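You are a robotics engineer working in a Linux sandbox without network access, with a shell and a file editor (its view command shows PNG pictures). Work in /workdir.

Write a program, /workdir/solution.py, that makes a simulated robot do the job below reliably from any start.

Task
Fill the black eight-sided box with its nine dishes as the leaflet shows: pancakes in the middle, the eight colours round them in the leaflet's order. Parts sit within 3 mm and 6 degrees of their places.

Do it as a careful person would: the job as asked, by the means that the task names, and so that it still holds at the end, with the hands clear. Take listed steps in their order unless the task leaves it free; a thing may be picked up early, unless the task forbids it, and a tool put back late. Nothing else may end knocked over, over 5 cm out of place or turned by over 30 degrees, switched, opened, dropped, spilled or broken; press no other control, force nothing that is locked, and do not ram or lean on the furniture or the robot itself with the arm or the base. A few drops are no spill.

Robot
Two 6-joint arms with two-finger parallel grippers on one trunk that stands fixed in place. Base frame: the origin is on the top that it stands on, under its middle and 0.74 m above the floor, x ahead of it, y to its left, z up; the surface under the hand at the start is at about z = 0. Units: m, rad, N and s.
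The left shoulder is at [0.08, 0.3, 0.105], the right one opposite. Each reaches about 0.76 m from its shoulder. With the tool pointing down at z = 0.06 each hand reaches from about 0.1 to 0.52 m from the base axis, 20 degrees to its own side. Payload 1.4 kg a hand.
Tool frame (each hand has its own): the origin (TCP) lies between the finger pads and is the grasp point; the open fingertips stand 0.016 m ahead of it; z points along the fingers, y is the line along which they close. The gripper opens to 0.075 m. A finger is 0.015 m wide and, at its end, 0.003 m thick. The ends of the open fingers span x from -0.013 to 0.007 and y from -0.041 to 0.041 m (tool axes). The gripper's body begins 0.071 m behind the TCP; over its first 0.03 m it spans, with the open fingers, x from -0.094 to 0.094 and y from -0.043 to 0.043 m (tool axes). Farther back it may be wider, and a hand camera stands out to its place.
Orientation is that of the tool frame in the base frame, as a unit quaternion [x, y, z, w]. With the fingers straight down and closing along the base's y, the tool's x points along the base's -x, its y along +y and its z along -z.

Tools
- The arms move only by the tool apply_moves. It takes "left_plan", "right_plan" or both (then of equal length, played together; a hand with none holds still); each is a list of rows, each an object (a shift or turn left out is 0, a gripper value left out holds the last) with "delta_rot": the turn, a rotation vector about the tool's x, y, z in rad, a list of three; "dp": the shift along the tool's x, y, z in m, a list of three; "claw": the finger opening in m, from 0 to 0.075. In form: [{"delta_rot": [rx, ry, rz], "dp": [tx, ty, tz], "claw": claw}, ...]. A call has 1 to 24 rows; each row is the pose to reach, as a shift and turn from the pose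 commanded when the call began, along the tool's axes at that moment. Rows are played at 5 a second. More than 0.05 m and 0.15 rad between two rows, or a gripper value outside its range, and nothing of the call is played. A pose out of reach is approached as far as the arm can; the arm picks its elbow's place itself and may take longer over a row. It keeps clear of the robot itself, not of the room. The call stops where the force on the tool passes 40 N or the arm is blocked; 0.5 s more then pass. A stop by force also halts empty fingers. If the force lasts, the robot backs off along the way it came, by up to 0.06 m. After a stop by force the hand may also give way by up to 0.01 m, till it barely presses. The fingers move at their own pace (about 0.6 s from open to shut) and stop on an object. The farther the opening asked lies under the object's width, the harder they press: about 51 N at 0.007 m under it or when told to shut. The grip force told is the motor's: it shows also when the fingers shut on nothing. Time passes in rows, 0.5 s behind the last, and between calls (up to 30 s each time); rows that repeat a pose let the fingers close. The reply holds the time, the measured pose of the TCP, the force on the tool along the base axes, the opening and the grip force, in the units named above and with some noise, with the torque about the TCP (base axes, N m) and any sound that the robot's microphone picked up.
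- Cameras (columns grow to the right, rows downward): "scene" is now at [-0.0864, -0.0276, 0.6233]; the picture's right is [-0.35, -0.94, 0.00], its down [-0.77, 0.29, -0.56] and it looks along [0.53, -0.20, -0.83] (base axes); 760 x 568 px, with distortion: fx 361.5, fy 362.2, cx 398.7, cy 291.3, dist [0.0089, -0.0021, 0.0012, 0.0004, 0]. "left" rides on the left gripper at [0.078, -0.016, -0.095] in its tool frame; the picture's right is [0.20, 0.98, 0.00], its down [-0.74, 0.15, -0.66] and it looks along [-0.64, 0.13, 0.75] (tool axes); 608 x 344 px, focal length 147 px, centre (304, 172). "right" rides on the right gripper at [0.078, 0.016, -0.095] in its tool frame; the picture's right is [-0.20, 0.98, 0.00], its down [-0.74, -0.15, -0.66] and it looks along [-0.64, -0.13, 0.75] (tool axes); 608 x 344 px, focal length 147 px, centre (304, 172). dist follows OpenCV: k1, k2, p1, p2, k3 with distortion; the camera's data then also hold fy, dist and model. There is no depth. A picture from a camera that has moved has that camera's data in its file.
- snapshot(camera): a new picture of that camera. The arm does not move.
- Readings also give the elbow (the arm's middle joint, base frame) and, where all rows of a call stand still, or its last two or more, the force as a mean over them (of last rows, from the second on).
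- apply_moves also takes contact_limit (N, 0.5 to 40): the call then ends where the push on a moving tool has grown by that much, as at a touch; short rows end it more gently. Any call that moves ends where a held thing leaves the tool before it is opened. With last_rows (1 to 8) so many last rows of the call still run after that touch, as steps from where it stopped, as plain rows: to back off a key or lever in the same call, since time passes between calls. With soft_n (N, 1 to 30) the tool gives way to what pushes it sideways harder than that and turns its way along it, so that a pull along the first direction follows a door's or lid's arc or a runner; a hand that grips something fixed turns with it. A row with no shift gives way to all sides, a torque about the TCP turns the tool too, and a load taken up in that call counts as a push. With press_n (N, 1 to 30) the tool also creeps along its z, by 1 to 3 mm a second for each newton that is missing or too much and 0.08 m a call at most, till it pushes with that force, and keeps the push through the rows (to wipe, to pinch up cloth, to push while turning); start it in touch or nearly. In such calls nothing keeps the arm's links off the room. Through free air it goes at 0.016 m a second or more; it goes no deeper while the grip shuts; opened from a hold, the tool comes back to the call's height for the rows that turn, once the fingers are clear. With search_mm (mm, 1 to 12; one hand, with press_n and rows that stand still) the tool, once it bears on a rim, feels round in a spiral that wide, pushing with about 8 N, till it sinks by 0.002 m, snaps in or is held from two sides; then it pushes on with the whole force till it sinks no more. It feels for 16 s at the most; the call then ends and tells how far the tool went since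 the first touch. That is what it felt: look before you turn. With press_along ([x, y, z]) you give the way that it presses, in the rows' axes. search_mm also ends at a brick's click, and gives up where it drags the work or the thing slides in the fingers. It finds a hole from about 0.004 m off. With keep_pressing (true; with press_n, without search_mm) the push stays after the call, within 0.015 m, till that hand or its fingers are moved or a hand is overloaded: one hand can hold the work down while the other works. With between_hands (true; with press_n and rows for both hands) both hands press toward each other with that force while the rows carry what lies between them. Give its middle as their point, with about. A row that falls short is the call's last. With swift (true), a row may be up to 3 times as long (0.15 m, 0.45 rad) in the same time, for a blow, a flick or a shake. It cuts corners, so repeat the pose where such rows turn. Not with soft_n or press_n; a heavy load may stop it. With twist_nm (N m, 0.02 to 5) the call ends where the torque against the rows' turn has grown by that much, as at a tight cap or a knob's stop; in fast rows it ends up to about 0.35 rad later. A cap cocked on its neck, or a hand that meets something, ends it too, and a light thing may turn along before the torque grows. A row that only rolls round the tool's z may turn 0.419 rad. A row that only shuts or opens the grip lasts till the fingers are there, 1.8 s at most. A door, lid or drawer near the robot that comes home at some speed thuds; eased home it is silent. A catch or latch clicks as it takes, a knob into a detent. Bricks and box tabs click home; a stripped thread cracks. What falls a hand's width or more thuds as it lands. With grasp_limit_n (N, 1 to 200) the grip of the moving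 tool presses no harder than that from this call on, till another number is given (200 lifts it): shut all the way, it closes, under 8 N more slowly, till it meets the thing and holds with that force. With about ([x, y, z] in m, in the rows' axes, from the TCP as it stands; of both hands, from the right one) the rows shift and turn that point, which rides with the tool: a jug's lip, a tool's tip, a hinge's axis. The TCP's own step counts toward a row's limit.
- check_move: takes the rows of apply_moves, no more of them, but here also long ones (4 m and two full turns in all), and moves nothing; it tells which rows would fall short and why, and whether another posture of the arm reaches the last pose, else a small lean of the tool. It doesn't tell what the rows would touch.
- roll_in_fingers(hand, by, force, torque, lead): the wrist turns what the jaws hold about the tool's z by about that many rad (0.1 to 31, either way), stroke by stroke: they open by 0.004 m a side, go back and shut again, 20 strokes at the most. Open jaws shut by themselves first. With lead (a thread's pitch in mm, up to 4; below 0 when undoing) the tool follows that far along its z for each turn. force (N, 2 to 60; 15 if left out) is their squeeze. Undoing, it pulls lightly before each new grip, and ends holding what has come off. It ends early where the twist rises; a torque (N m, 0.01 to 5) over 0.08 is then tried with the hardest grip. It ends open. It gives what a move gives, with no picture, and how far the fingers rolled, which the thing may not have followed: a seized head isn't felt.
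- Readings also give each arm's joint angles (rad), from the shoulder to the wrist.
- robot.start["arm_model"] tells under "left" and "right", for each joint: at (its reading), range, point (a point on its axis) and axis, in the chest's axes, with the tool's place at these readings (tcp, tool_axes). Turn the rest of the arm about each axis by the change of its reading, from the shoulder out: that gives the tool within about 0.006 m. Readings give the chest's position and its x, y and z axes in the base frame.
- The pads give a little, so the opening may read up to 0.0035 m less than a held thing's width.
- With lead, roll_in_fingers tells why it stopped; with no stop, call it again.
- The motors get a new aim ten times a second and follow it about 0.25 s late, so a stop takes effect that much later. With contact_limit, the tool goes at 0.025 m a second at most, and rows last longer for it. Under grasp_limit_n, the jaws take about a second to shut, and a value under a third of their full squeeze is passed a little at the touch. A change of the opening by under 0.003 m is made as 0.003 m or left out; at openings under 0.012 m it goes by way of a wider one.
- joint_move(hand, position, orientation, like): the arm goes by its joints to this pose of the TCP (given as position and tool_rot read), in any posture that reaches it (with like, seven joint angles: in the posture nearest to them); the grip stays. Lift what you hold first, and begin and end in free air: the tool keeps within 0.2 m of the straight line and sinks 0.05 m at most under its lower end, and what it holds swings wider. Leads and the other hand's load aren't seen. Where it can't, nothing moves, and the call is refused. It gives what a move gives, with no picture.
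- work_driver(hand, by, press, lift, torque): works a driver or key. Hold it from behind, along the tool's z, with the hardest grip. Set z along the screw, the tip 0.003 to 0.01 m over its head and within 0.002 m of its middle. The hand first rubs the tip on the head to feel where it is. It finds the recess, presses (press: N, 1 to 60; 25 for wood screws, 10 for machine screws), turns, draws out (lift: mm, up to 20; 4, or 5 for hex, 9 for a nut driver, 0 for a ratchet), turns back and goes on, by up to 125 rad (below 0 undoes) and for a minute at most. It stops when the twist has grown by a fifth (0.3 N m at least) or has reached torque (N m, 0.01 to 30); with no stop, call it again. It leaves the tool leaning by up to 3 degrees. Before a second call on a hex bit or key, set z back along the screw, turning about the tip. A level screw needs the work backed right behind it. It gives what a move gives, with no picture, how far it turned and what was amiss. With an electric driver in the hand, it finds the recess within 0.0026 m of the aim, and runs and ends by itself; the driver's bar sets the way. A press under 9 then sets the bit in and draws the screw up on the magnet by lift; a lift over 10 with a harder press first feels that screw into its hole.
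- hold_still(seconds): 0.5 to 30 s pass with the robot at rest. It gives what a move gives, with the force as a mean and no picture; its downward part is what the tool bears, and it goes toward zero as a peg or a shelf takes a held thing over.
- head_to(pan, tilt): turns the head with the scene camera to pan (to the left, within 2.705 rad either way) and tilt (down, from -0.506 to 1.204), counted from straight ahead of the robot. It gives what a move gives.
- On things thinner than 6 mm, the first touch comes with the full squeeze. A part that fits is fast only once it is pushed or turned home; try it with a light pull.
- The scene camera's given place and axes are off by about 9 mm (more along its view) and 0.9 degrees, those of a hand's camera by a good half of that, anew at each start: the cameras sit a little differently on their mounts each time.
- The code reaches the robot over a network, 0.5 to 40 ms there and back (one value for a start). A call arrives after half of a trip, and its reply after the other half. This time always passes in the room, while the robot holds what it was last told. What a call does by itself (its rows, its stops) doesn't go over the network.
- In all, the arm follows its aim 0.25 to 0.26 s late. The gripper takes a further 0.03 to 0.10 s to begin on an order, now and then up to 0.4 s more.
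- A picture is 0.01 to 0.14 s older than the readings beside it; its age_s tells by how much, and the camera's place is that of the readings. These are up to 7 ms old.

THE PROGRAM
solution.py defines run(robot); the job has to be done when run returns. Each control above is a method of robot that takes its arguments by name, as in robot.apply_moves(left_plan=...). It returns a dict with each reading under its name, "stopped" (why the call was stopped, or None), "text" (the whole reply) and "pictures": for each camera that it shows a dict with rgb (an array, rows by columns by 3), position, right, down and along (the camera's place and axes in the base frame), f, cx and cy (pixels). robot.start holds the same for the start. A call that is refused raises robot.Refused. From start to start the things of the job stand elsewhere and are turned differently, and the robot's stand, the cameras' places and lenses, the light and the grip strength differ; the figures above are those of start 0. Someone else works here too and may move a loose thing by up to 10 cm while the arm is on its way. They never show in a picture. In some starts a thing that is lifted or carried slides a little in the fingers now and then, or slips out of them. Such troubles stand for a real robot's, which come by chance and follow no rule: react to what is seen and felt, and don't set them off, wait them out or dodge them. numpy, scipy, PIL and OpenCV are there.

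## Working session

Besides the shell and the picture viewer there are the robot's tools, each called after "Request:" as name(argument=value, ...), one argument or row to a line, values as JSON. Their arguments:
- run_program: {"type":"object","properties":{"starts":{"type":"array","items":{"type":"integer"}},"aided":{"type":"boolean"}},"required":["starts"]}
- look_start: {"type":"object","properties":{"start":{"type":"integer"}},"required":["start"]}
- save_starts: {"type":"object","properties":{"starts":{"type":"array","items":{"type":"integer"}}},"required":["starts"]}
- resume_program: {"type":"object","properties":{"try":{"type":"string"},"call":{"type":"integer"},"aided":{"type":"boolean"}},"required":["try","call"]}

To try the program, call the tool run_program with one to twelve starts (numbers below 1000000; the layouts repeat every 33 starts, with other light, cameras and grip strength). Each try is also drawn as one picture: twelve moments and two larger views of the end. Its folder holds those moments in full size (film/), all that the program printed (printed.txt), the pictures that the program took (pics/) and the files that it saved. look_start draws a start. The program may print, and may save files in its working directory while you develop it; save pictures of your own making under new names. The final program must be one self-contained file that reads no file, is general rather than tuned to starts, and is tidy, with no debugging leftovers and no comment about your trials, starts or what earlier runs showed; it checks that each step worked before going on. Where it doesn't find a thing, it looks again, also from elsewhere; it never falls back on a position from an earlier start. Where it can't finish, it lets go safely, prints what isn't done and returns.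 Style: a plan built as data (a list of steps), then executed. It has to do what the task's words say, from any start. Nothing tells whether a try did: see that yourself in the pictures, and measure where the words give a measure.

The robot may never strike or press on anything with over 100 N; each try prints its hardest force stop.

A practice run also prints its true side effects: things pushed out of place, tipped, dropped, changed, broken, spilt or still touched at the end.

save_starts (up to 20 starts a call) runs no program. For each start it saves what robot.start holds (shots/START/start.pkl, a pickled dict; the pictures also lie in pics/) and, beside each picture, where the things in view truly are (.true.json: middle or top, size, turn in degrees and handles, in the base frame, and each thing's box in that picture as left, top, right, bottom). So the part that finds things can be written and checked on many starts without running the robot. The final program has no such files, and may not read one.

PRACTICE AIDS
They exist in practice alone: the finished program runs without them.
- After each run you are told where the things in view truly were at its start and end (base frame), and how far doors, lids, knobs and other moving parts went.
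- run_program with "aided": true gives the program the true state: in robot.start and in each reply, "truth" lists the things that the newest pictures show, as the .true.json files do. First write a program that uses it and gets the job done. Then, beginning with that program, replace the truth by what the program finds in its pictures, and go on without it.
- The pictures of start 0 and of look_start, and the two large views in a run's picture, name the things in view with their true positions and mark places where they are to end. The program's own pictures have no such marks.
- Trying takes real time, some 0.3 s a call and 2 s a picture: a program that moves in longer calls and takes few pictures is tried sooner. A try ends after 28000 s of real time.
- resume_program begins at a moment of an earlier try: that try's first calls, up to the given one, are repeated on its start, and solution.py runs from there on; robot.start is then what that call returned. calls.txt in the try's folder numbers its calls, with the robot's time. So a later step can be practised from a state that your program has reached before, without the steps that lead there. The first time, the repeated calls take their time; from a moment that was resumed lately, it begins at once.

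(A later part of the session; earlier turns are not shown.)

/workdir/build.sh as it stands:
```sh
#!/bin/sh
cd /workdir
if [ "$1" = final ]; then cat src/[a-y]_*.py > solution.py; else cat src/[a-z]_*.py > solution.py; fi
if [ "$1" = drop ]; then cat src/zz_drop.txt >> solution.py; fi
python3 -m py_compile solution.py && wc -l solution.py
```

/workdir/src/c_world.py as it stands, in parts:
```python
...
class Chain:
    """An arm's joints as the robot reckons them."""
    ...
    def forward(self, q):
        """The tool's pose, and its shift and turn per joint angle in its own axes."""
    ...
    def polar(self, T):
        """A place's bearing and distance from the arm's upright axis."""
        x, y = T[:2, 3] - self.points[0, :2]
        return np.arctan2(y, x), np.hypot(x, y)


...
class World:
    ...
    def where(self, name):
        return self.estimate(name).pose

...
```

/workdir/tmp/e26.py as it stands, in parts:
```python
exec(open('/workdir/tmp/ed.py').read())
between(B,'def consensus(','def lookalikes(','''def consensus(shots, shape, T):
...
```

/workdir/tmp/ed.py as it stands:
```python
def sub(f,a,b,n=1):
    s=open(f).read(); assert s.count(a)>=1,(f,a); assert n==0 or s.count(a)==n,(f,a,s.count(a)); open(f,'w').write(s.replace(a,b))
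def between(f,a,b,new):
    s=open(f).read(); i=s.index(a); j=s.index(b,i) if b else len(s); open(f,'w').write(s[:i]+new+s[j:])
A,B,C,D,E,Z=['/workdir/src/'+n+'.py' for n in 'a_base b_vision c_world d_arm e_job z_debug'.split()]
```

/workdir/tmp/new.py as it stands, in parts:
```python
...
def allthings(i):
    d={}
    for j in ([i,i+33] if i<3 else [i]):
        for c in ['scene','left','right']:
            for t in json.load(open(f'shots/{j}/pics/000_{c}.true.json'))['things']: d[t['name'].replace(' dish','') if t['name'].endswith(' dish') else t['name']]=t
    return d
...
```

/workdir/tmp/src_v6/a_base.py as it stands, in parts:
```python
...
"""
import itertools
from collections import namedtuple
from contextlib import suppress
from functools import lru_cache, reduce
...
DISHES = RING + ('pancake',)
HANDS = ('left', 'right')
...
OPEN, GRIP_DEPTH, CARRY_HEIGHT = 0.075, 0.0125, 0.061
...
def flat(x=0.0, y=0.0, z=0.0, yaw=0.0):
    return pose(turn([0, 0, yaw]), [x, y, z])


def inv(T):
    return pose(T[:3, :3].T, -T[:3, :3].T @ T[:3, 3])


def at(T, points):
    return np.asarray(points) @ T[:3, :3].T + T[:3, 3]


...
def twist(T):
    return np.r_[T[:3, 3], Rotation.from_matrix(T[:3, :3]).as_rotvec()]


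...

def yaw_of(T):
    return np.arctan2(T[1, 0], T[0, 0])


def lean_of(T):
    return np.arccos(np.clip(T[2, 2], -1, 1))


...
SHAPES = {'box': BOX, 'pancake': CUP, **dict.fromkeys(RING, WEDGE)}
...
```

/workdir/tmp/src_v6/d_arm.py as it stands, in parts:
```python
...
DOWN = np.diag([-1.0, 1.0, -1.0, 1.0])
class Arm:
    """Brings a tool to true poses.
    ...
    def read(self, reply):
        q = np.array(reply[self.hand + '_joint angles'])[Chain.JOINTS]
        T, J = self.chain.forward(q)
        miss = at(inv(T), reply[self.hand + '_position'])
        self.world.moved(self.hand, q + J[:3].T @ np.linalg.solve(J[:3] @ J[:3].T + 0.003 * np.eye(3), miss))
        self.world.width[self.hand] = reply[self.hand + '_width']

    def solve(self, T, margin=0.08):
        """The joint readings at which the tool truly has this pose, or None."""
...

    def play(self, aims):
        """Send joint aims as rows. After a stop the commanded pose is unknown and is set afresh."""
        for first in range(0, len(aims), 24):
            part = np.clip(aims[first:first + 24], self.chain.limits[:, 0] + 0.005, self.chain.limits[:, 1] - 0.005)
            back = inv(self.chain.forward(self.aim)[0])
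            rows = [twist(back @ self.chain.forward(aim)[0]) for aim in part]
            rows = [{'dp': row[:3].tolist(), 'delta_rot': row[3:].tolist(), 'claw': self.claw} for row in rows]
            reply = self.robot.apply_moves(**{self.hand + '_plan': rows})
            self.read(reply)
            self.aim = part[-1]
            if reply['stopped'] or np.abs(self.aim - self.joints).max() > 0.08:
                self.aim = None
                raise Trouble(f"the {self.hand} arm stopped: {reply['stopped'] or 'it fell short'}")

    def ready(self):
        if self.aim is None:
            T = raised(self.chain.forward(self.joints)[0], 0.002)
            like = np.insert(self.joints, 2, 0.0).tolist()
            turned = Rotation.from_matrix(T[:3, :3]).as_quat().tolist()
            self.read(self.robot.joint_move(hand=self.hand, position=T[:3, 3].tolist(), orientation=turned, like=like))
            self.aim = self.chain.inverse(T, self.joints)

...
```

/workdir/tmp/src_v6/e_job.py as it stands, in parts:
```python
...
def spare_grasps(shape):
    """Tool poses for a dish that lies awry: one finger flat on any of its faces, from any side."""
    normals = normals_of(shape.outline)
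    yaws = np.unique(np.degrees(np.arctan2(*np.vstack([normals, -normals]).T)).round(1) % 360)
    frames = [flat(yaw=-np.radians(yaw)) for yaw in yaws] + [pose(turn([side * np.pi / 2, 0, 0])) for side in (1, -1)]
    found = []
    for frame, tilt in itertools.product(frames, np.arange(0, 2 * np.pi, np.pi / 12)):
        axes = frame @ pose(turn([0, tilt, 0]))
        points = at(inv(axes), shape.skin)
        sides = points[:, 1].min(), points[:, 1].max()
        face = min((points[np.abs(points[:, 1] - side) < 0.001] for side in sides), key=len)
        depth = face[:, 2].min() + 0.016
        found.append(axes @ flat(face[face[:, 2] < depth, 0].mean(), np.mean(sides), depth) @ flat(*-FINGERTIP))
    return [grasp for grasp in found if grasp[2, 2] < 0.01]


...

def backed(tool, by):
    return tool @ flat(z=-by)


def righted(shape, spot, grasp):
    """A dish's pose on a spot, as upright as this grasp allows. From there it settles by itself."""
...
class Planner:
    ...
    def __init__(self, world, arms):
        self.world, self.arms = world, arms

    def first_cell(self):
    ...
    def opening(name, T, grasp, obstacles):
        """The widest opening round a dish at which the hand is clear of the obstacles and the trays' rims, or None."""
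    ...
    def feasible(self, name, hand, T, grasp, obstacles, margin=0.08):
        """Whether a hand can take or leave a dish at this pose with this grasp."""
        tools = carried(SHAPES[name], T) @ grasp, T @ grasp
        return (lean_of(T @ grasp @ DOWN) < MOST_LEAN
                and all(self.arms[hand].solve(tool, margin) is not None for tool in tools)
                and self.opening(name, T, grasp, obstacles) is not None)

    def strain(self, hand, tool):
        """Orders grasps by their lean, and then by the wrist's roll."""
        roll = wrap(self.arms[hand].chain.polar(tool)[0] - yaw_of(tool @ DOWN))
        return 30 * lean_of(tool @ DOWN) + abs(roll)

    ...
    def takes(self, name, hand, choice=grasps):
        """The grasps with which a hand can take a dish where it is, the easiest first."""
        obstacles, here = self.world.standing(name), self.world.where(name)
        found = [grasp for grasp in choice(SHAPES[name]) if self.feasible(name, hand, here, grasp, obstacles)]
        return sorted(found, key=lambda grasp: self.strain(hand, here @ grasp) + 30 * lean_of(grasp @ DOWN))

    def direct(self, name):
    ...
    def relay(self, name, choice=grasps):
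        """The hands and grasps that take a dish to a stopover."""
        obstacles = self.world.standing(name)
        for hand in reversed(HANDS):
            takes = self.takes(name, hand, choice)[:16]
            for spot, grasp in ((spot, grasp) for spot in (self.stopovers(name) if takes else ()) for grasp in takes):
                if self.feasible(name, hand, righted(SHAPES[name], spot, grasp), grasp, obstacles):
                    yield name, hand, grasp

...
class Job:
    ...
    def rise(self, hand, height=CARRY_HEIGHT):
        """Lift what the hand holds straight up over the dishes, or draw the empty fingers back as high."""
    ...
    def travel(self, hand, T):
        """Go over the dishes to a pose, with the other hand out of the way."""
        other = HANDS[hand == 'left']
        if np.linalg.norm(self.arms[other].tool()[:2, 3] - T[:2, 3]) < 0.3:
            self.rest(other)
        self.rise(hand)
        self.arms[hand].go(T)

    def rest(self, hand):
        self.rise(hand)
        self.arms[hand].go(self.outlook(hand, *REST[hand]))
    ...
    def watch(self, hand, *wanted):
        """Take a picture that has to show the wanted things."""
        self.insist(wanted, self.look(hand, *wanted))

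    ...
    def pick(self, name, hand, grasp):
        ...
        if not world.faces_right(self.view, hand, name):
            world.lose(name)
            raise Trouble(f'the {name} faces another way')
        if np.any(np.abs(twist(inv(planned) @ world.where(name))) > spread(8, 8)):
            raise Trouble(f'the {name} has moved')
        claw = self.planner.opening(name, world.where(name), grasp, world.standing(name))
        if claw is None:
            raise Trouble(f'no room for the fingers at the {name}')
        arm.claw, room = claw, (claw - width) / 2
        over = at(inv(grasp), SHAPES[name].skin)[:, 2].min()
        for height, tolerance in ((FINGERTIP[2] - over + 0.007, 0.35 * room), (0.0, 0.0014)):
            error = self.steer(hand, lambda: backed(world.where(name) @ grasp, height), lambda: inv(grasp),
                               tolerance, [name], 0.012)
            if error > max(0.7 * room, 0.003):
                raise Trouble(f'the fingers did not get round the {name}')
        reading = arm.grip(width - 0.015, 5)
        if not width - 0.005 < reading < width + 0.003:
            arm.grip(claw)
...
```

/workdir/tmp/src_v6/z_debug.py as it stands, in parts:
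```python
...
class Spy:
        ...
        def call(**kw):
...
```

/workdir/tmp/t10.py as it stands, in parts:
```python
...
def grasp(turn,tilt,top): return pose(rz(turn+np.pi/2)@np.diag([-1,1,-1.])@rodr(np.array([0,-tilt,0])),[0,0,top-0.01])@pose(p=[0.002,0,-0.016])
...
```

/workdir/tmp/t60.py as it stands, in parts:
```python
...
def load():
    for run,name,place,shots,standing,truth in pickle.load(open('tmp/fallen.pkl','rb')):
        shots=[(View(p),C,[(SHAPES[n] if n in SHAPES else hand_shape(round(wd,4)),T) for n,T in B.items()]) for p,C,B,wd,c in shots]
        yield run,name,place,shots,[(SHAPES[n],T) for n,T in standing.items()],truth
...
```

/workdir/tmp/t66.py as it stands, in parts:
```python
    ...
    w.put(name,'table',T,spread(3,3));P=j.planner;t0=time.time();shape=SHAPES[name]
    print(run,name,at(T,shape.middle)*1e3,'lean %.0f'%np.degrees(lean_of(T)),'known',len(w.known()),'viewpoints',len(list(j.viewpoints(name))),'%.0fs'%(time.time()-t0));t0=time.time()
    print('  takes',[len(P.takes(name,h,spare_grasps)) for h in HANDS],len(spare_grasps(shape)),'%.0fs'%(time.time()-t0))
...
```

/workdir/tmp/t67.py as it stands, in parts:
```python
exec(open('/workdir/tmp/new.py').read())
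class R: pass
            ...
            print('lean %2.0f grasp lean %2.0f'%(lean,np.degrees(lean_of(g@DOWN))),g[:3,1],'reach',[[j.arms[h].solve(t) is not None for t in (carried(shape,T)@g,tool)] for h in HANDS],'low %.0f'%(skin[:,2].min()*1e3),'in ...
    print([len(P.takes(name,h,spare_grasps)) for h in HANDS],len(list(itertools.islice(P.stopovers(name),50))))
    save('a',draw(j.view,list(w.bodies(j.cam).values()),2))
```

```bash
cd /workdir; ./build.sh drop; export OMP_NUM_THREADS=1; cat > tmp/t68.py <<'EOF'
exec(open('/workdir/tmp/new.py').read())
import re,collections
out,start=pickle.load(open('runs/018_start4/cm.pkl','rb'))
print(collections.Counter(re.sub(r'[-0-9.]+','#',t)[:110] for _,_,_,t in out).most_common(8))
ch={h:Chain(start,h) for h in HANDS}
bad=np.array(['body' in t or 'itself' in t or 'meet' in t for *_,t in out]);print(bad.sum(),len(bad))
# candidates: least distance of a tool-frame point from the arm's upright axis
def dist(P):
    return np.array([np.linalg.norm((at(T,P)[:,:2]-ch[h].points[0,:2]),axis=1).min() for h,T,_,_ in out])
res=[]
for x in (-.12,-.094,-.07,-.04,0):
  for x2 in (0,.05,.094,.12):
    for z in (-.05,-.07,-.1,-.13):
      for y in (0,.04):
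        P=np.array([[x,y,z],[x,-y,z],[x2,y,z],[x2,-y,z],[0,0,0]]);d=dist(P);th=d[bad].max();res.append(((d[~bad]<th).sum(),x,x2,z,y,th))
for r in sorted(res)[:8]: print(r)
_,x,x2,z,y,th=sorted(res)[0];d=dist(np.array([[x,y,z],[x,-y,z],[x2,y,z],[x2,-y,z],[0,0,0]]))
for i in np.argsort(-d*bad)[:12]:
    h,T,q,t=out[i];print(h,'%.3f'%d[i],T[:3,3],'lean %.0f'%np.degrees(lean_of(T@DOWN)),q,t[30:110])
up=np.array([lean_of(T@DOWN)<.01 for _,T,_,_ in out]);print('upright bad',[(round(ch[out[i][0]].polar(out[i][1])[1],3),out[i][2][5].round(1)) for i in np.nonzero(up&bad)[0]])
EOF
python3 tmp/t68.py
```

```text
1911 solution.py
[('every row is in reach', 440), ("right hand would fall short: row # (row #: the arm would meet the robot's body; short by # m and # rad; no cle", 123), ("left hand would fall short: row # (row #: the arm would meet the robot's body; short by # m and # rad; no clea", 16), ("right hand would fall short: row # (row #: the arm would meet the robot's body; short by # m and # rad; anothe", 11), ('right hand would fall short: row # (row #: joint # at its end (# is at the shoulder); short by # m and # rad; ', 8), ("left hand would fall short: row # (row #: the arm would meet the robot's body; short by # m and # rad; another", 2)]
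152 600
(np.int64(364), 0, 0.12, -0.1, 0, np.float64(0.19105559623769378))
(np.int64(375), 0, 0.094, -0.07, 0, np.float64(0.19614161071161737))
(np.int64(376), -0.04, 0.12, -0.1, 0, np.float64(0.1919251089305184))
(np.int64(376), 0, 0.12, -0.07, 0, np.float64(0.19614161071161737))
(np.int64(383), 0, 0.05, -0.05, 0, np.float64(0.2024070448383949))
(np.int64(386), 0, 0.12, -0.05, 0, np.float64(0.2024070448383949))
(np.int64(388), 0, 0.094, -0.05, 0, np.float64(0.2024070448383949))
(np.int64(388), 0, 0.12, -0.13, 0, np.float64(0.20142057305990843))
right 0.191 [ 0.09 -0.09  0.04] lean 25 [ 1.61  0.38  1.9   1.3   1.62 -0.62] ow 1 (row 1: the arm would meet the robot's body; short by 0.034 m and 0.244 rad
right 0.187 [ 0.08 -0.08  0.03] lean 24 [ 1.96 -0.31  2.59  0.66  1.94 -1.28] ow 1 (row 1: the arm would meet the robot's body; short by 0.161 m and 1.466 rad
right 0.183 [ 0.03 -0.08  0.08] lean 5 [ 1.84 -0.13  2.11  1.08  1.57 -0.84] ow 1 (row 1: the arm would meet the robot's body; short by 0.025 m and 0.192 rad
right 0.174 [ 0.02 -0.13  0.04] lean 0 [ 2.03 -0.43  2.49  1.08  1.57 -1.92] ow 1 (row 1: the arm would meet the robot's body; short by 0.164 m and 1.082 rad
right 0.173 [ 0.02 -0.13  0.04] lean 45 [ 2.19  0.42  2.02  1.48  1.74 -1.21] ow 1 (row 1: the arm would meet the robot's body; short by 0.202 m and 1.641 rad
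right 0.172 [ 0.02 -0.09  0.06] lean 0 [ 1.9  -0.05  2.16  1.04  1.57 -0.77] ow 1 (row 1: the arm would meet the robot's body; short by 0.039 m and 0.262 rad
right 0.158 [ 0.09 -0.14  0.11] lean 39 [ 2.14 -0.09  2.27  1.5   2.01 -1.28] ow 1 (row 1: the arm would meet the robot's body; short by 0.126 m and 1.257 rad
right 0.156 [ 0.1  -0.15  0.04] lean 6 [ 1.14 -0.45  2.52  1.13  1.67  2.01] ow 1 (row 1: the arm would meet the robot's body; short by 0.022 m and 0.07 rad;
left 0.156 [0.1  0.15 0.05] lean 0 [ 1.61 -0.39  2.44  1.09  1.57 -1.21] w 1 (row 1: the arm would meet the robot's body; short by 0.025 m and 0.262 rad;
left 0.156 [0.22 0.3  0.03] lean 0 [-0.25 -0.53  2.59  1.08  1.57  2.01] w 1 (row 1: the arm would meet the robot's body; short by 0.005 m and 0.087 rad;
right 0.154 [ 0.17 -0.19  0.04] lean 46 [ 1.66  0.13  2.5   1.06  2.2  -0.72] ow 1 (row 1: the arm would meet the robot's body; short by 0.018 m and 0.227 rad
right 0.153 [ 0.03 -0.15  0.06] lean 0 [ 1.49 -0.41  2.41  1.14  1.57  1.22] ow 1 (row 1: the arm would meet the robot's body; short by 0.082 m and 0.07 rad;
upright bad [(np.float64(0.15), np.float64(-1.6)), (np.float64(0.141), np.float64(-1.7)), (np.float64(0.115), np.float64(0.0)), (np.float64(0.156), np.float64(2.0)), (np.float64(0.109), np.float64(0.9)), (np.float64(0.121), np.float64(0.1)), (np.float64(0.156), np.float64(-1.2)), (np.float64(0.131), np.float64(-1.0)), (np.float64(0.123), np.float64(1.8)), (np.float64(0.146), np.float64(-0.1)), (np.float64(0.149), np.float64(1.9)), (np.float64(0.123), np.float64(-1.3)), (np.float64(0.106), np.float64(0.7)), (np.float64(0.121), np.float64(-1.8)), (np.float64(0.104), np.float64(-0.4)), (np.float64(0.126), np.float64(-1.6)), (np.float64(0.121), np.float64(1.1)), (np.float64(0.144), np.float64(0.8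)), (np.float64(0.119), np.float64(1.6)), (np.float64(0.134), np.float64(-2.0)), (np.float64(0.107), np.float64(-1.4)), (np.float64(0.212), np.float64(-0.2)), (np.float64(0.12), np.float64(-1.2)), (np.float64(0.129), np.float64(0.0)), (np.float64(0.111), np.float64(-0.5)), (np.float64(0.111), np.float64(-1.4)), (np.float64(0.112), np.float64(0.4)), (np.float64(0.108), np.float64(-0.7)), (np.float64(0.114), np.float64(0.3)), (np.float64(0.127), np.float64(0.1)), (np.float64(0.116), np.float64(-0.2)), (np.float64(0.153), np.float64(1.2)), (np.float64(0.106), np.float64(-0.3)), (np.float64(0.112), np.float64(-0.5)), (np.float64(0.112), np.float64(1.5)), (np.float64(0.12), np.float64(-1.7)), (np.float64(0.127), np.float64(0.1)), (np.float64(0.12), np.float64(-0.9)), (np.float64(0.107), np.float64(-0.4)), (np.float64(0.135), np.float64(-1.8)), (np.float64(0.146), np.float64(-0.1)), (np.float64(0.174), np.float64(-1.9)), (np.float64(0.218), np.float64(-0.8)), (np.float64(0.109), np.float64(-0.6)), (np.float64(0.12), np.float64(1.9)), (np.float64(0.122), np.float64(-1.6)), (np.float64(0.115), np.float64(-0.9))]
```

```bash
cd /workdir; export OMP_NUM_THREADS=1; cat >> tmp/t68.py <<'EOF'
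print('-----')
bear=np.array([ch[h].polar(T)[0]*(1 if h=='right' else -1) for h,T,_,_ in out]);sel=bear<0.8
from scipy.optimize import differential_evolution as de
Ts=np.array([T for _,T,_,_ in out]);B=np.array([ch[h].points[0,:2] for h,*_ in out])
def model(p):
    x,x2,y,z,R,H=p
    P=np.array([[x,y,z],[x,-y,z],[x2,y,z],[x2,-y,z],[0,0,0]]);W=np.einsum('nij,kj->nki',Ts[:,:3,:3],P)+Ts[:,None,:3,3]
    d=np.hypot(np.linalg.norm(W[...,:2]-B[:,None],axis=-1),np.maximum(W[...,2]-H,0)).min(1)
    return d-R
def cost(p):
    d=model(p)[sel];b=bad[sel];return (np.clip(np.where(b,d,-d)+.002,0,.02)*np.where(b,3,1)).sum()
r=de(cost,[(-.13,0),(0,.13),(0,.07),(-.16,0),(0,.15),(0,.3)],seed=0,maxiter=150);d=model(r.x);print(r.x.round(3).tolist(),r.fun,'bad',(bad&sel).sum(),'missed',((d>0)&bad&sel).sum(),'false',((d<0)&~bad&sel).sum())
for i in np.argsort(-d*(bad&sel))[:6]:
    h,T,q,t=out[i];print(h,'%.3f'%d[i],T[:3,3],'lean %.0f'%np.degrees(lean_of(T@DOWN)),q,t[70:110])
for i in np.nonzero(up&sel&(np.array([ch[h].polar(T)[1] for h,T,_,_ in out])<.16))[0]: 
    h,T,q,t=out[i];print('(%.0f z%.0f r%.1f %s)'%(1e3*ch[h].polar(T)[1],T[2,3]*1e3,q[5],'BAD' if bad[i] else 'ok'),end=' ')
print();print([(Ts[i,:3,3].round(2).tolist(),int(np.degrees(lean_of(Ts[i]@DOWN)))) for i in np.nonzero(bad&~sel&(d>0))[0]])
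EOF
python3 tmp/t68.py | sed -n '/-----/,$p'
```

```text
-----
[-0.049, 0.039, 0.028, -0.082, 0.115, 0.085] 0.4149810068593047 bad 82 missed 8 false 26
right 0.013 [ 0.11 -0.44  0.13] lean 33 [-1.58 -0.74  2.3   1.17  1.16 -0.26] t's body; short by 0.007 m and 0.035 rad
right 0.012 [ 0.17 -0.19  0.04] lean 46 [ 1.66  0.13  2.5   1.06  2.2  -0.72] t's body; short by 0.018 m and 0.227 rad
right 0.006 [ 0.19 -0.37  0.06] lean 0 [-0.48 -0.29  2.34  1.09  1.57 -0.08] t's body; short by 0.009 m and 0.017 rad
right 0.006 [ 0.09 -0.45  0.04] lean 5 [-0.96 -0.47  2.54  1.06  1.65 -1.52] t's body; short by 0.034 m and 0.07 rad;
right 0.004 [ 0.23 -0.33  0.04] lean 13 [-0.11 -0.42  2.46  0.88  1.64  0.02] t's body; short by 0.013 m and 0.035 rad
right 0.004 [ 0.08 -0.44  0.07] lean 0 [-1.61 -0.37  2.36  1.16  1.57  0.77] t's body; short by 0.033 m and 0.297 rad
(140 z92 r0.8 ok) (156 z31 r2.0 BAD) (109 z62 r0.9 BAD) (102 z129 r-0.1 ok) (105 z123 r0.8 ok) (121 z68 r0.1 BAD) (148 z123 r-1.1 ok) (131 z56 r-1.0 BAD) (123 z70 r1.8 BAD) (129 z63 r0.5 ok) (126 z102 r-1.3 ok) (146 z58 r-0.1 BAD) (149 z54 r1.9 BAD) (153 z79 r1.6 ok) (156 z64 r-0.5 ok) (106 z78 r0.7 BAD) (117 z138 r0.9 ok) (102 z122 r-0.5 ok) (104 z72 r-0.4 BAD) (121 z68 r1.1 BAD) (144 z67 r0.8 BAD) (119 z61 r1.6 BAD) (157 z115 r2.0 ok) (121 z97 r-0.6 ok) (107 z34 r-1.4 BAD) (134 z59 r-0.8 ok) (133 z66 r0.1 ok) (144 z60 r-0.7 ok) (148 z124 r-0.6 ok) (146 z83 r1.8 ok) (147 z52 r-1.3 ok) (129 z66 r0.0 BAD) (125 z101 r-0.6 ok) (146 z127 r1.3 ok) (111 z43 r-0.5 BAD) (119 z138 r-0.6 ok) (142 z119 r-0.7 ok) (126 z101 r1.1 ok) (116 z116 r0.6 ok) (114 z55 r0.3 BAD) (131 z52 r1.2 ok) (128 z90 r-1.0 ok) (116 z74 r-0.2 BAD) (124 z137 r-0.3 ok) (139 z87 r-1.5 ok) (106 z35 r-0.3 BAD) (104 z121 r-0.2 ok) (112 z36 r-0.5 BAD) (158 z94 r1.1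 ok) (156 z80 r0.1 ok) (112 z114 r1.5 BAD) (159 z127 r-1.3 ok) (159 z128 r1.2 ok) (120 z109 r1.3 ok) (114 z72 r0.7 ok) (155 z69 r0.5 ok) (112 z126 r-1.0 ok) (127 z39 r0.1 BAD) (120 z61 r-0.9 BAD) (133 z107 r-1.8 ok) (107 z49 r-0.4 BAD) (155 z63 r-0.8 ok) (141 z86 r-0.4 ok) (146 z37 r-0.1 BAD) (149 z77 r1.6 ok) (122 z44 r-1.6 BAD) 
[([0.04, 0.15, 0.07], 0), ([0.12, 0.15, 0.04], 53), ([0.03, 0.19, 0.11], 0), ([0.1, 0.15, 0.05], 0), ([0.09, -0.09, 0.04], 25), ([0.05, -0.12, 0.09], 31), ([0.04, -0.15, 0.1], 10), ([0.09, -0.16, 0.07], 4), ([0.08, -0.18, 0.08], 0), ([0.02, -0.13, 0.04], 45), ([0.03, -0.17, 0.09], 0), ([0.08, -0.08, 0.03], 23), ([0.03, -0.07, 0.03], 25), ([0.03, -0.08, 0.05], 2), ([-0.01, -0.09, 0.08], 23), ([0.08, -0.09, 0.06], 0), ([0.08, -0.18, 0.11], 21), ([0.12, -0.13, 0.09], 40), ([0.09, -0.14, 0.11], 39), ([0.03, -0.15, 0.06], 0), ([0.1, -0.15, 0.04], 6), ([0.02, -0.13, 0.04], 0), ([0.02, -0.09, 0.06], 0), ([0.03, -0.07, 0.07], 20), ([0.03, -0.08, 0.08], 4), ([0.02, -0.09, 0.03], 26)]
```

```bash
cd /workdir; export OMP_NUM_THREADS=1; cat > tmp/t69.py <<'EOF'
exec(open('/workdir/tmp/new.py').read())
D=[]
for i in range(33):
    for n,t in allthings(i).items():
        if n in DISHES: D.append((round(np.hypot(t['centre'][0]-.08,t['centre'][1]+.3),3),i,n,t['centre'][:2]))
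print(sorted(D)[:14]); print(sorted(D,key=lambda d:d[3][0])[:6])
for i in (4,12,17): print({k:(t['centre'],t['yaw']) for k,t in allthings(i).items() if 'four' in k})
out,start=pickle.load(open('runs/018_start4/cm.pkl','rb'));print({t[:20] for *_,t in out}); print([t for *_,t in out if 'another' in t][:2])
EOF
python3 tmp/t69.py; grep -h "PICK" runs/0{07,08,09,10,11,16}*/notes.txt | python3 -c "
import sys,re,numpy as np
R=[]
for l in sys.stdin:
    v=[float(x) for x in re.findall(r'[-0-9.]+',l.split(' at ')[1])];R.append((round(np.hypot(v[0]-80,v[1]+300)),l.strip()))
for r in sorted(R)[:14]: print(r)"
```

```text
[(np.float64(0.133), 21, 'beef', [0.205, -0.344]), (np.float64(0.14), 19, 'red cabbage', [0.165, -0.411]), (np.float64(0.143), 24, 'red cabbage', [0.173, -0.408]), (np.float64(0.145), 6, 'red cabbage', [0.208, -0.369]), (np.float64(0.152), 5, 'red cabbage', [0.187, -0.408]), (np.float64(0.154), 11, 'red cabbage', [0.176, -0.42]), (np.float64(0.158), 22, 'red cabbage', [0.231, -0.346]), (np.float64(0.16), 28, 'red cabbage', [0.218, -0.38]), (np.float64(0.166), 18, 'red cabbage', [0.235, -0.359]), (np.float64(0.173), 3, 'red cabbage', [0.221, -0.4]), (np.float64(0.175), 8, 'red cabbage', [0.245, -0.357]), (np.float64(0.175), 25, 'red cabbage', [0.239, -0.373]), (np.float64(0.177), 0, 'red cabbage', [0.205, -0.426]), (np.float64(0.181), 29, 'red cabbage', [0.238, -0.388])]
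[(np.float64(0.273), 4, 'cucumber', [0.158, -0.038]), (np.float64(0.387), 19, 'black mushroom', [0.158, 0.079]), (np.float64(0.242), 19, 'beef', [0.162, -0.528]), (np.float64(0.388), 5, 'black mushroom', [0.163, 0.079]), (np.float64(0.14), 19, 'red cabbage', [0.165, -0.411]), (np.float64(0.309), 17, 'cucumber', [0.167, -0.004])]
{'tray of four dishes': ([0.264, -0.458, 0.007], -95.0)}
{'tray of four dishes': ([0.27, -0.46, 0.007], -90.0)}
{'tray of four dishes': ([0.268, -0.454, 0.007], -89.0)}
{'right hand would fal', 'every row is in reac', 'left hand would fall'}
["left hand would fall short: row 1 (row 1: the arm would meet the robot's body; short by 0.054 m and 0.192 rad; another posture of the arm reaches the last pose)", "left hand would fall short: row 1 (row 1: the arm would meet the robot's body; short by 0.076 m and 0.436 rad; another posture of the arm reaches the last pose)"]
(121, '[103 227s] PICK red cabbage right lean 15 at [ 201.26 -303.37   23.34]')
(121, '[107 232s] PICK red cabbage right lean 15 at [ 201.26 -303.37   23.32]')
(121, '[111 236s] PICK red cabbage right lean 15 at [ 201.26 -303.38   23.33]')
(121, '[115 240s] PICK red cabbage right lean 15 at [ 201.26 -303.38   23.32]')
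(121, '[48 97s] PICK red cabbage right lean 0 at [ 180.1  -367.94    5.07]')
(121, '[70 167s] PICK red cabbage right lean 15 at [ 201.33 -303.52   22.57]')
(121, '[75 197s] PICK red cabbage right lean 15 at [ 201.2  -303.35   23.2 ]')
(121, '[79 202s] PICK red cabbage right lean 15 at [ 201.31 -303.37   23.15]')
(121, '[83 206s] PICK red cabbage right lean 15 at [ 201.32 -303.38   23.06]')
(121, '[87 210s] PICK red cabbage right lean 15 at [ 201.31 -303.38   23.12]')
(121, '[91 214s] PICK red cabbage right lean 15 at [ 201.29 -303.39   23.26]')
(121, '[95 219s] PICK red cabbage right lean 15 at [ 201.28 -303.38   23.28]')
(121, '[99 223s] PICK red cabbage right lean 15 at [ 201.25 -303.37   23.39]')
(122, '[43 95s] PICK red cabbage right lean 0 at [ 181.2  -368.06    5.08]')
```

```bash
cd /workdir; grep -A8 "PICK red cabbage right lean 0" runs/016_start4/notes.txt | cut -c1-200; cat > tmp/e27.py <<'EOF'
exec(open('/workdir/tmp/ed.py').read())
sub(A,"import itertools\nfrom collections import namedtuple","import itertools\nimport re\nfrom collections import Counter, namedtuple")
between(D,'    def play(self, aims):','            reply = self.robot.apply_moves','''    def plan(self, aims):
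        """Joint aims as the rows of a call."""
        back = inv(self.chain.forward(self.aim)[0])
        rows = [twist(back @ self.chain.forward(aim)[0]) for aim in aims]
        return {self.hand + '_plan': [{'dp': row[:3].tolist(), 'delta_rot': row[3:].tolist(), 'claw': self.claw} for row in rows]}

    def clear_of_body(self, over, T):
        """Whether the arm gets down to a pose from one over it without meeting the robot."""
        if self.chain.polar(T)[1] > 0.23 and T[0, 3] > 0.2:
            return True
        self.ready()
        way = np.linspace(self.aim, self.solve(over, 0.02), 6)[1:]
        text = self.robot.check_move(**self.plan([*way, self.solve(T, 0.02)]))['text']
        return all(float(short) < 0.003 for short in re.findall(r'short by (\\d+\\.\\d+) m', text))

    def play(self, aims):
        """Send joint aims as rows. After a stop the commanded pose is unknown and is set afresh."""
        for first in range(0, len(aims), 24):
            part = np.clip(aims[first:first + 24], self.chain.limits[:, 0] + 0.005, self.chain.limits[:, 1] - 0.005)
''')
sub(D,"self.robot.apply_moves(**{self.hand + '_plan': rows})","self.robot.apply_moves(**self.plan(part))")
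sub(E,"""                and self.opening(name, T, grasp, obstacles) is not None)
""","""                and self.opening(name, T, grasp, obstacles) is not None
                and self.arms[hand].clear_of_body(*tools))
""")
sub(E,"        self.world, self.arms = world, arms\n","        self.world, self.arms, self.failures = world, arms, Counter()\n")
sub(E,"""        found = [grasp for grasp in choice(SHAPES[name]) if self.feasible(name, hand, here, grasp, obstacles)]
        return sorted(found, key=lambda grasp: self.strain(hand, here @ grasp) + 30 * lean_of(grasp @ DOWN))
""","""        fresh = [grasp for grasp in choice(SHAPES[name]) if self.failures[name, hand, grasp.tobytes()] < 2]
        fresh.sort(key=lambda grasp: self.strain(hand, here @ grasp) + 30 * lean_of(grasp @ DOWN))
        return (grasp for grasp in fresh if self.feasible(name, hand, here, grasp, obstacles))
""")
sub(E,"takes = self.takes(name, hand, choice)[:16]","takes = list(itertools.islice(self.takes(name, hand, choice), 16))")
sub(E,"""        arm.claw, room = claw, (claw - width) / 2
""","""        self.planner.failures[name, hand, grasp.tobytes()] += 1
        arm.claw, room = claw, (claw - width) / 2
""")
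sub(E,"""        self.rise(hand)
        self.watch(hand, name)

    def lower""","""        self.rise(hand)
        self.watch(hand, name)
        self.planner.failures.clear()

    def lower""")
sub(E,"depth = face[:, 2].min() + 0.016","depth = face[:, 2].min() + GRIP_DEPTH")
EOF
python3 tmp/e27.py; sed -n 45,80p src/d_arm.py
```

```text
[48 97s] PICK red cabbage right lean 0 at [ 180.1  -367.94    5.07]
[51 105s] search right still lost []
[53 108s]   steer 1.6/3.4 [ 1.17  0.64  0.68  0.02 -0.02  0.45] calls 2
[56 111s]   steer 0.8/1.4 [ 0.72 -0.33  0.15  0.02 -0.06 -0.12] calls 3
[57 113s]   grip 0.04030000000005263 0.0543
[59 116s] LOWER red cabbage True [ 184.51 -209.63] in hand [-4.3   0.03  0.31] lean 0.4
[60 121s] DROPPED red cabbage share 0.49 [ 200.61 -280.97   96.91]
[60 121s] TROUBLE dropped on purpose
[61 123s]   grip 0.04030000000005263 0.0402
            return None
        q = q - offsets
        room = np.minimum(q - self.chain.limits[:, 0], self.chain.limits[:, 1] - q).min()
        return q if room > margin and q[2] + offsets[2] > 0.27 + margin else None

    def plan(self, aims):
        """Joint aims as the rows of a call."""
        back = inv(self.chain.forward(self.aim)[0])
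        rows = [twist(back @ self.chain.forward(aim)[0]) for aim in aims]
        return {self.hand + '_plan': [{'dp': row[:3].tolist(), 'delta_rot': row[3:].tolist(), 'claw': self.claw} for row in rows]}

    def clear_of_body(self, over, T):
        """Whether the arm gets down to a pose from one over it without meeting the robot."""
        if self.chain.polar(T)[1] > 0.23 and T[0, 3] > 0.2:
            return True
        self.ready()
        way = np.linspace(self.aim, self.solve(over, 0.02), 6)[1:]
        text = self.robot.check_move(**self.plan([*way, self.solve(T, 0.02)]))['text']
        return all(float(short) < 0.003 for short in re.findall(r'short by (\d+\.\d+) m', text))

    def play(self, aims):
        """Send joint aims as rows. After a stop the commanded pose is unknown and is set afresh."""
        for first in range(0, len(aims), 24):
            part = np.clip(aims[first:first + 24], self.chain.limits[:, 0] + 0.005, self.chain.limits[:, 1] - 0.005)
            reply = self.robot.apply_moves(**self.plan(part))
            self.read(reply)
            self.aim = part[-1]
            if reply['stopped'] or np.abs(self.aim - self.joints).max() > 0.08:
                self.aim = None
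                raise Trouble(f"the {self.hand} arm stopped: {reply['stopped'] or 'it fell short'}")

    def ready(self):
        if self.aim is None:
            T = raised(self.chain.forward(self.joints)[0], 0.002)
            like = np.insert(self.joints, 2, 0.0).tolist()
            turned = Rotation.from_matrix(T[:3, :3]).as_quat().tolist()
```

```bash
cd /workdir; export OMP_NUM_THREADS=1; cat > tmp/e28.py <<'EOF'
exec(open('/workdir/tmp/ed.py').read())
sub(D,"if self.chain.polar(T)[1] > 0.23 and T[0, 3] > 0.2:","if min(self.chain.polar(part)[1] for part in (T, backed(T, 0.12))) > 0.19:")
sub(E,'''def backed(tool, by):
    return tool @ flat(z=-by)


''','')
sub(A,'''def yaw_of(T):''','''def backed(tool, by):
    return tool @ flat(z=-by)


def yaw_of(T):''')
EOF
python3 tmp/e28.py; cat >> tmp/new.py <<'EOF'

def _clear(arm,over,T):
    W=at(T,[[-.049,.028,-.082],[-.049,-.028,-.082],[.039,.028,-.082],[.039,-.028,-.082],[0,0,0]])
    return np.hypot(np.linalg.norm(W[:,:2]-arm.chain.points[0,:2],axis=1),np.maximum(W[:,2]-.085,0)).min()>.105
Arm.clear_of_body=_clear
EOF
sed -i 's/\[len(P.takes(name,h,spare_grasps))/[len(list(P.takes(name,h,spare_grasps)))/' tmp/t66.py tmp/t67.py; python3 tmp/t67.py 016_start1 173 beef | tail -8; timeout 300 python3 tmp/t66.py;  timeout 500 python3 tmp/t50.py 0
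```

```text
lean 58 grasp lean 90 [ 0.  0. -1.] reach [[False, False], [True, True]] low -14 intr 3.0 w 30
lean 49 grasp lean 90 [ 0.  0. -1.] reach [[False, False], [True, True]] low 17 intr 0.0 w 30
lean 43 grasp lean 90 [ 0.  0. -1.] reach [[False, False], [True, True]] low 30 intr 0.0 w 30
lean 40 grasp lean 90 [ 0.  0. -1.] reach [[False, False], [False, True]] low 29 intr 0.0 w 30
lean 43 grasp lean 90 [ 0.  0. -1.] reach [[False, False], [False, False]] low 30 intr 0.0 w 30
lean 49 grasp lean 90 [ 0.  0. -1.] reach [[False, False], [False, False]] low 22 intr 5.1 w 30
lean 57 grasp lean 90 [ 0.  0. -1.] reach [[False, False], [False, False]] low -7 intr 4.8 w 30
[0, 2] 50
runs/011_start5 red pepper [ 330.34 -293.95   20.14] lean 87 known 10 viewpoints 7 1s
  takes [0, 3] 126 0s
   red pepper right tool lean 8 grasp lean 90 close [ 0.  0. -1.] width 29.8 tip [20.43 23.04 17.9 ] open 0.05 0s
   spot [ 278.92 -466.36   19.76] dish lean 35 tool lean 55 1s
runs/011_start7 cucumber [286.59 -93.76  22.22] lean 90 known 10 viewpoints 7 1s
  takes [5, 4] 126 0s
   cucumber right tool lean 38 grasp lean 90 close [ 0.  0. -1.] width 29.8 tip [ 4.51 14.91 17.9 ] open 0.05 1s
   spot [258.52  12.46  27.97] dish lean 35 tool lean 55 1s
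runs/011_start1 beef [ 275.66 -288.22   32.58] lean 56 known 10 viewpoints 7 1s
  takes [0, 2] 126 0s
   beef right tool lean 37 grasp lean 90 close [ 0.  0. -1.] width 29.8 tip [-17.65  -0.16  17.9 ] open 0.05 0s
   spot [ 282.28 -367.55   25.37] dish lean 35 tool lean 55 1s
runs/011_start2 pancake [ 281.3  -111.21   67.11] lean 1 known 9 viewpoints 7 1s
  takes [8, 24] 152 0s
   pancake right tool lean 1 grasp lean 0 close [0.71 0.71 0.  ] width 56.0 tip [-2.83  2.83 34.2 ] open 0.075 0s
   spot [252.38  16.92   5.  ] dish lean 0 tool lean 0 1s
runs/011_start5 red pepper [ 335.16 -303.     26.99] lean 62 known 10 viewpoints 7 1s
  takes [0, 7] 126 0s
   red pepper right tool lean 25 grasp lean 45 close [1. 0. 0.] width 55.3 tip [ 0.    2.61 23.66] open 0.075 0s
   spot [ 280.39 -461.19   16.65] dish lean 20 tool lean 25 1s
runs/011_start7 cucumber [286.19 -93.32  22.91] lean 91 known 10 viewpoints 7 1s
  takes [3, 4] 126 0s
   cucumber right tool lean 39 grasp lean 90 close [ 0.  0. -1.] width 29.8 tip [ 4.51 14.91 17.9 ] open 0.05 1s
   spot [258.53  12.45  27.97] dish lean 35 tool lean 55 1s
runs/011_start4 red cabbage [ 194.32 -317.93   33.74] lean 50 known 9 viewpoints 7 1s
  takes [0, 1] 126 0s
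   red cabbage right tool lean 14 grasp lean 45 close [0.38 0.92 0.  ] width 62.9 tip [11.38  6.74 19.7 ] open 0.075 0s
   spot [ 220.76 -397.55   15.2 ] dish lean 20 tool lean 25 1s
12.454545454545455
```

```bash
cd /workdir; ./build.sh drop
```

```text
1928 solution.py
```

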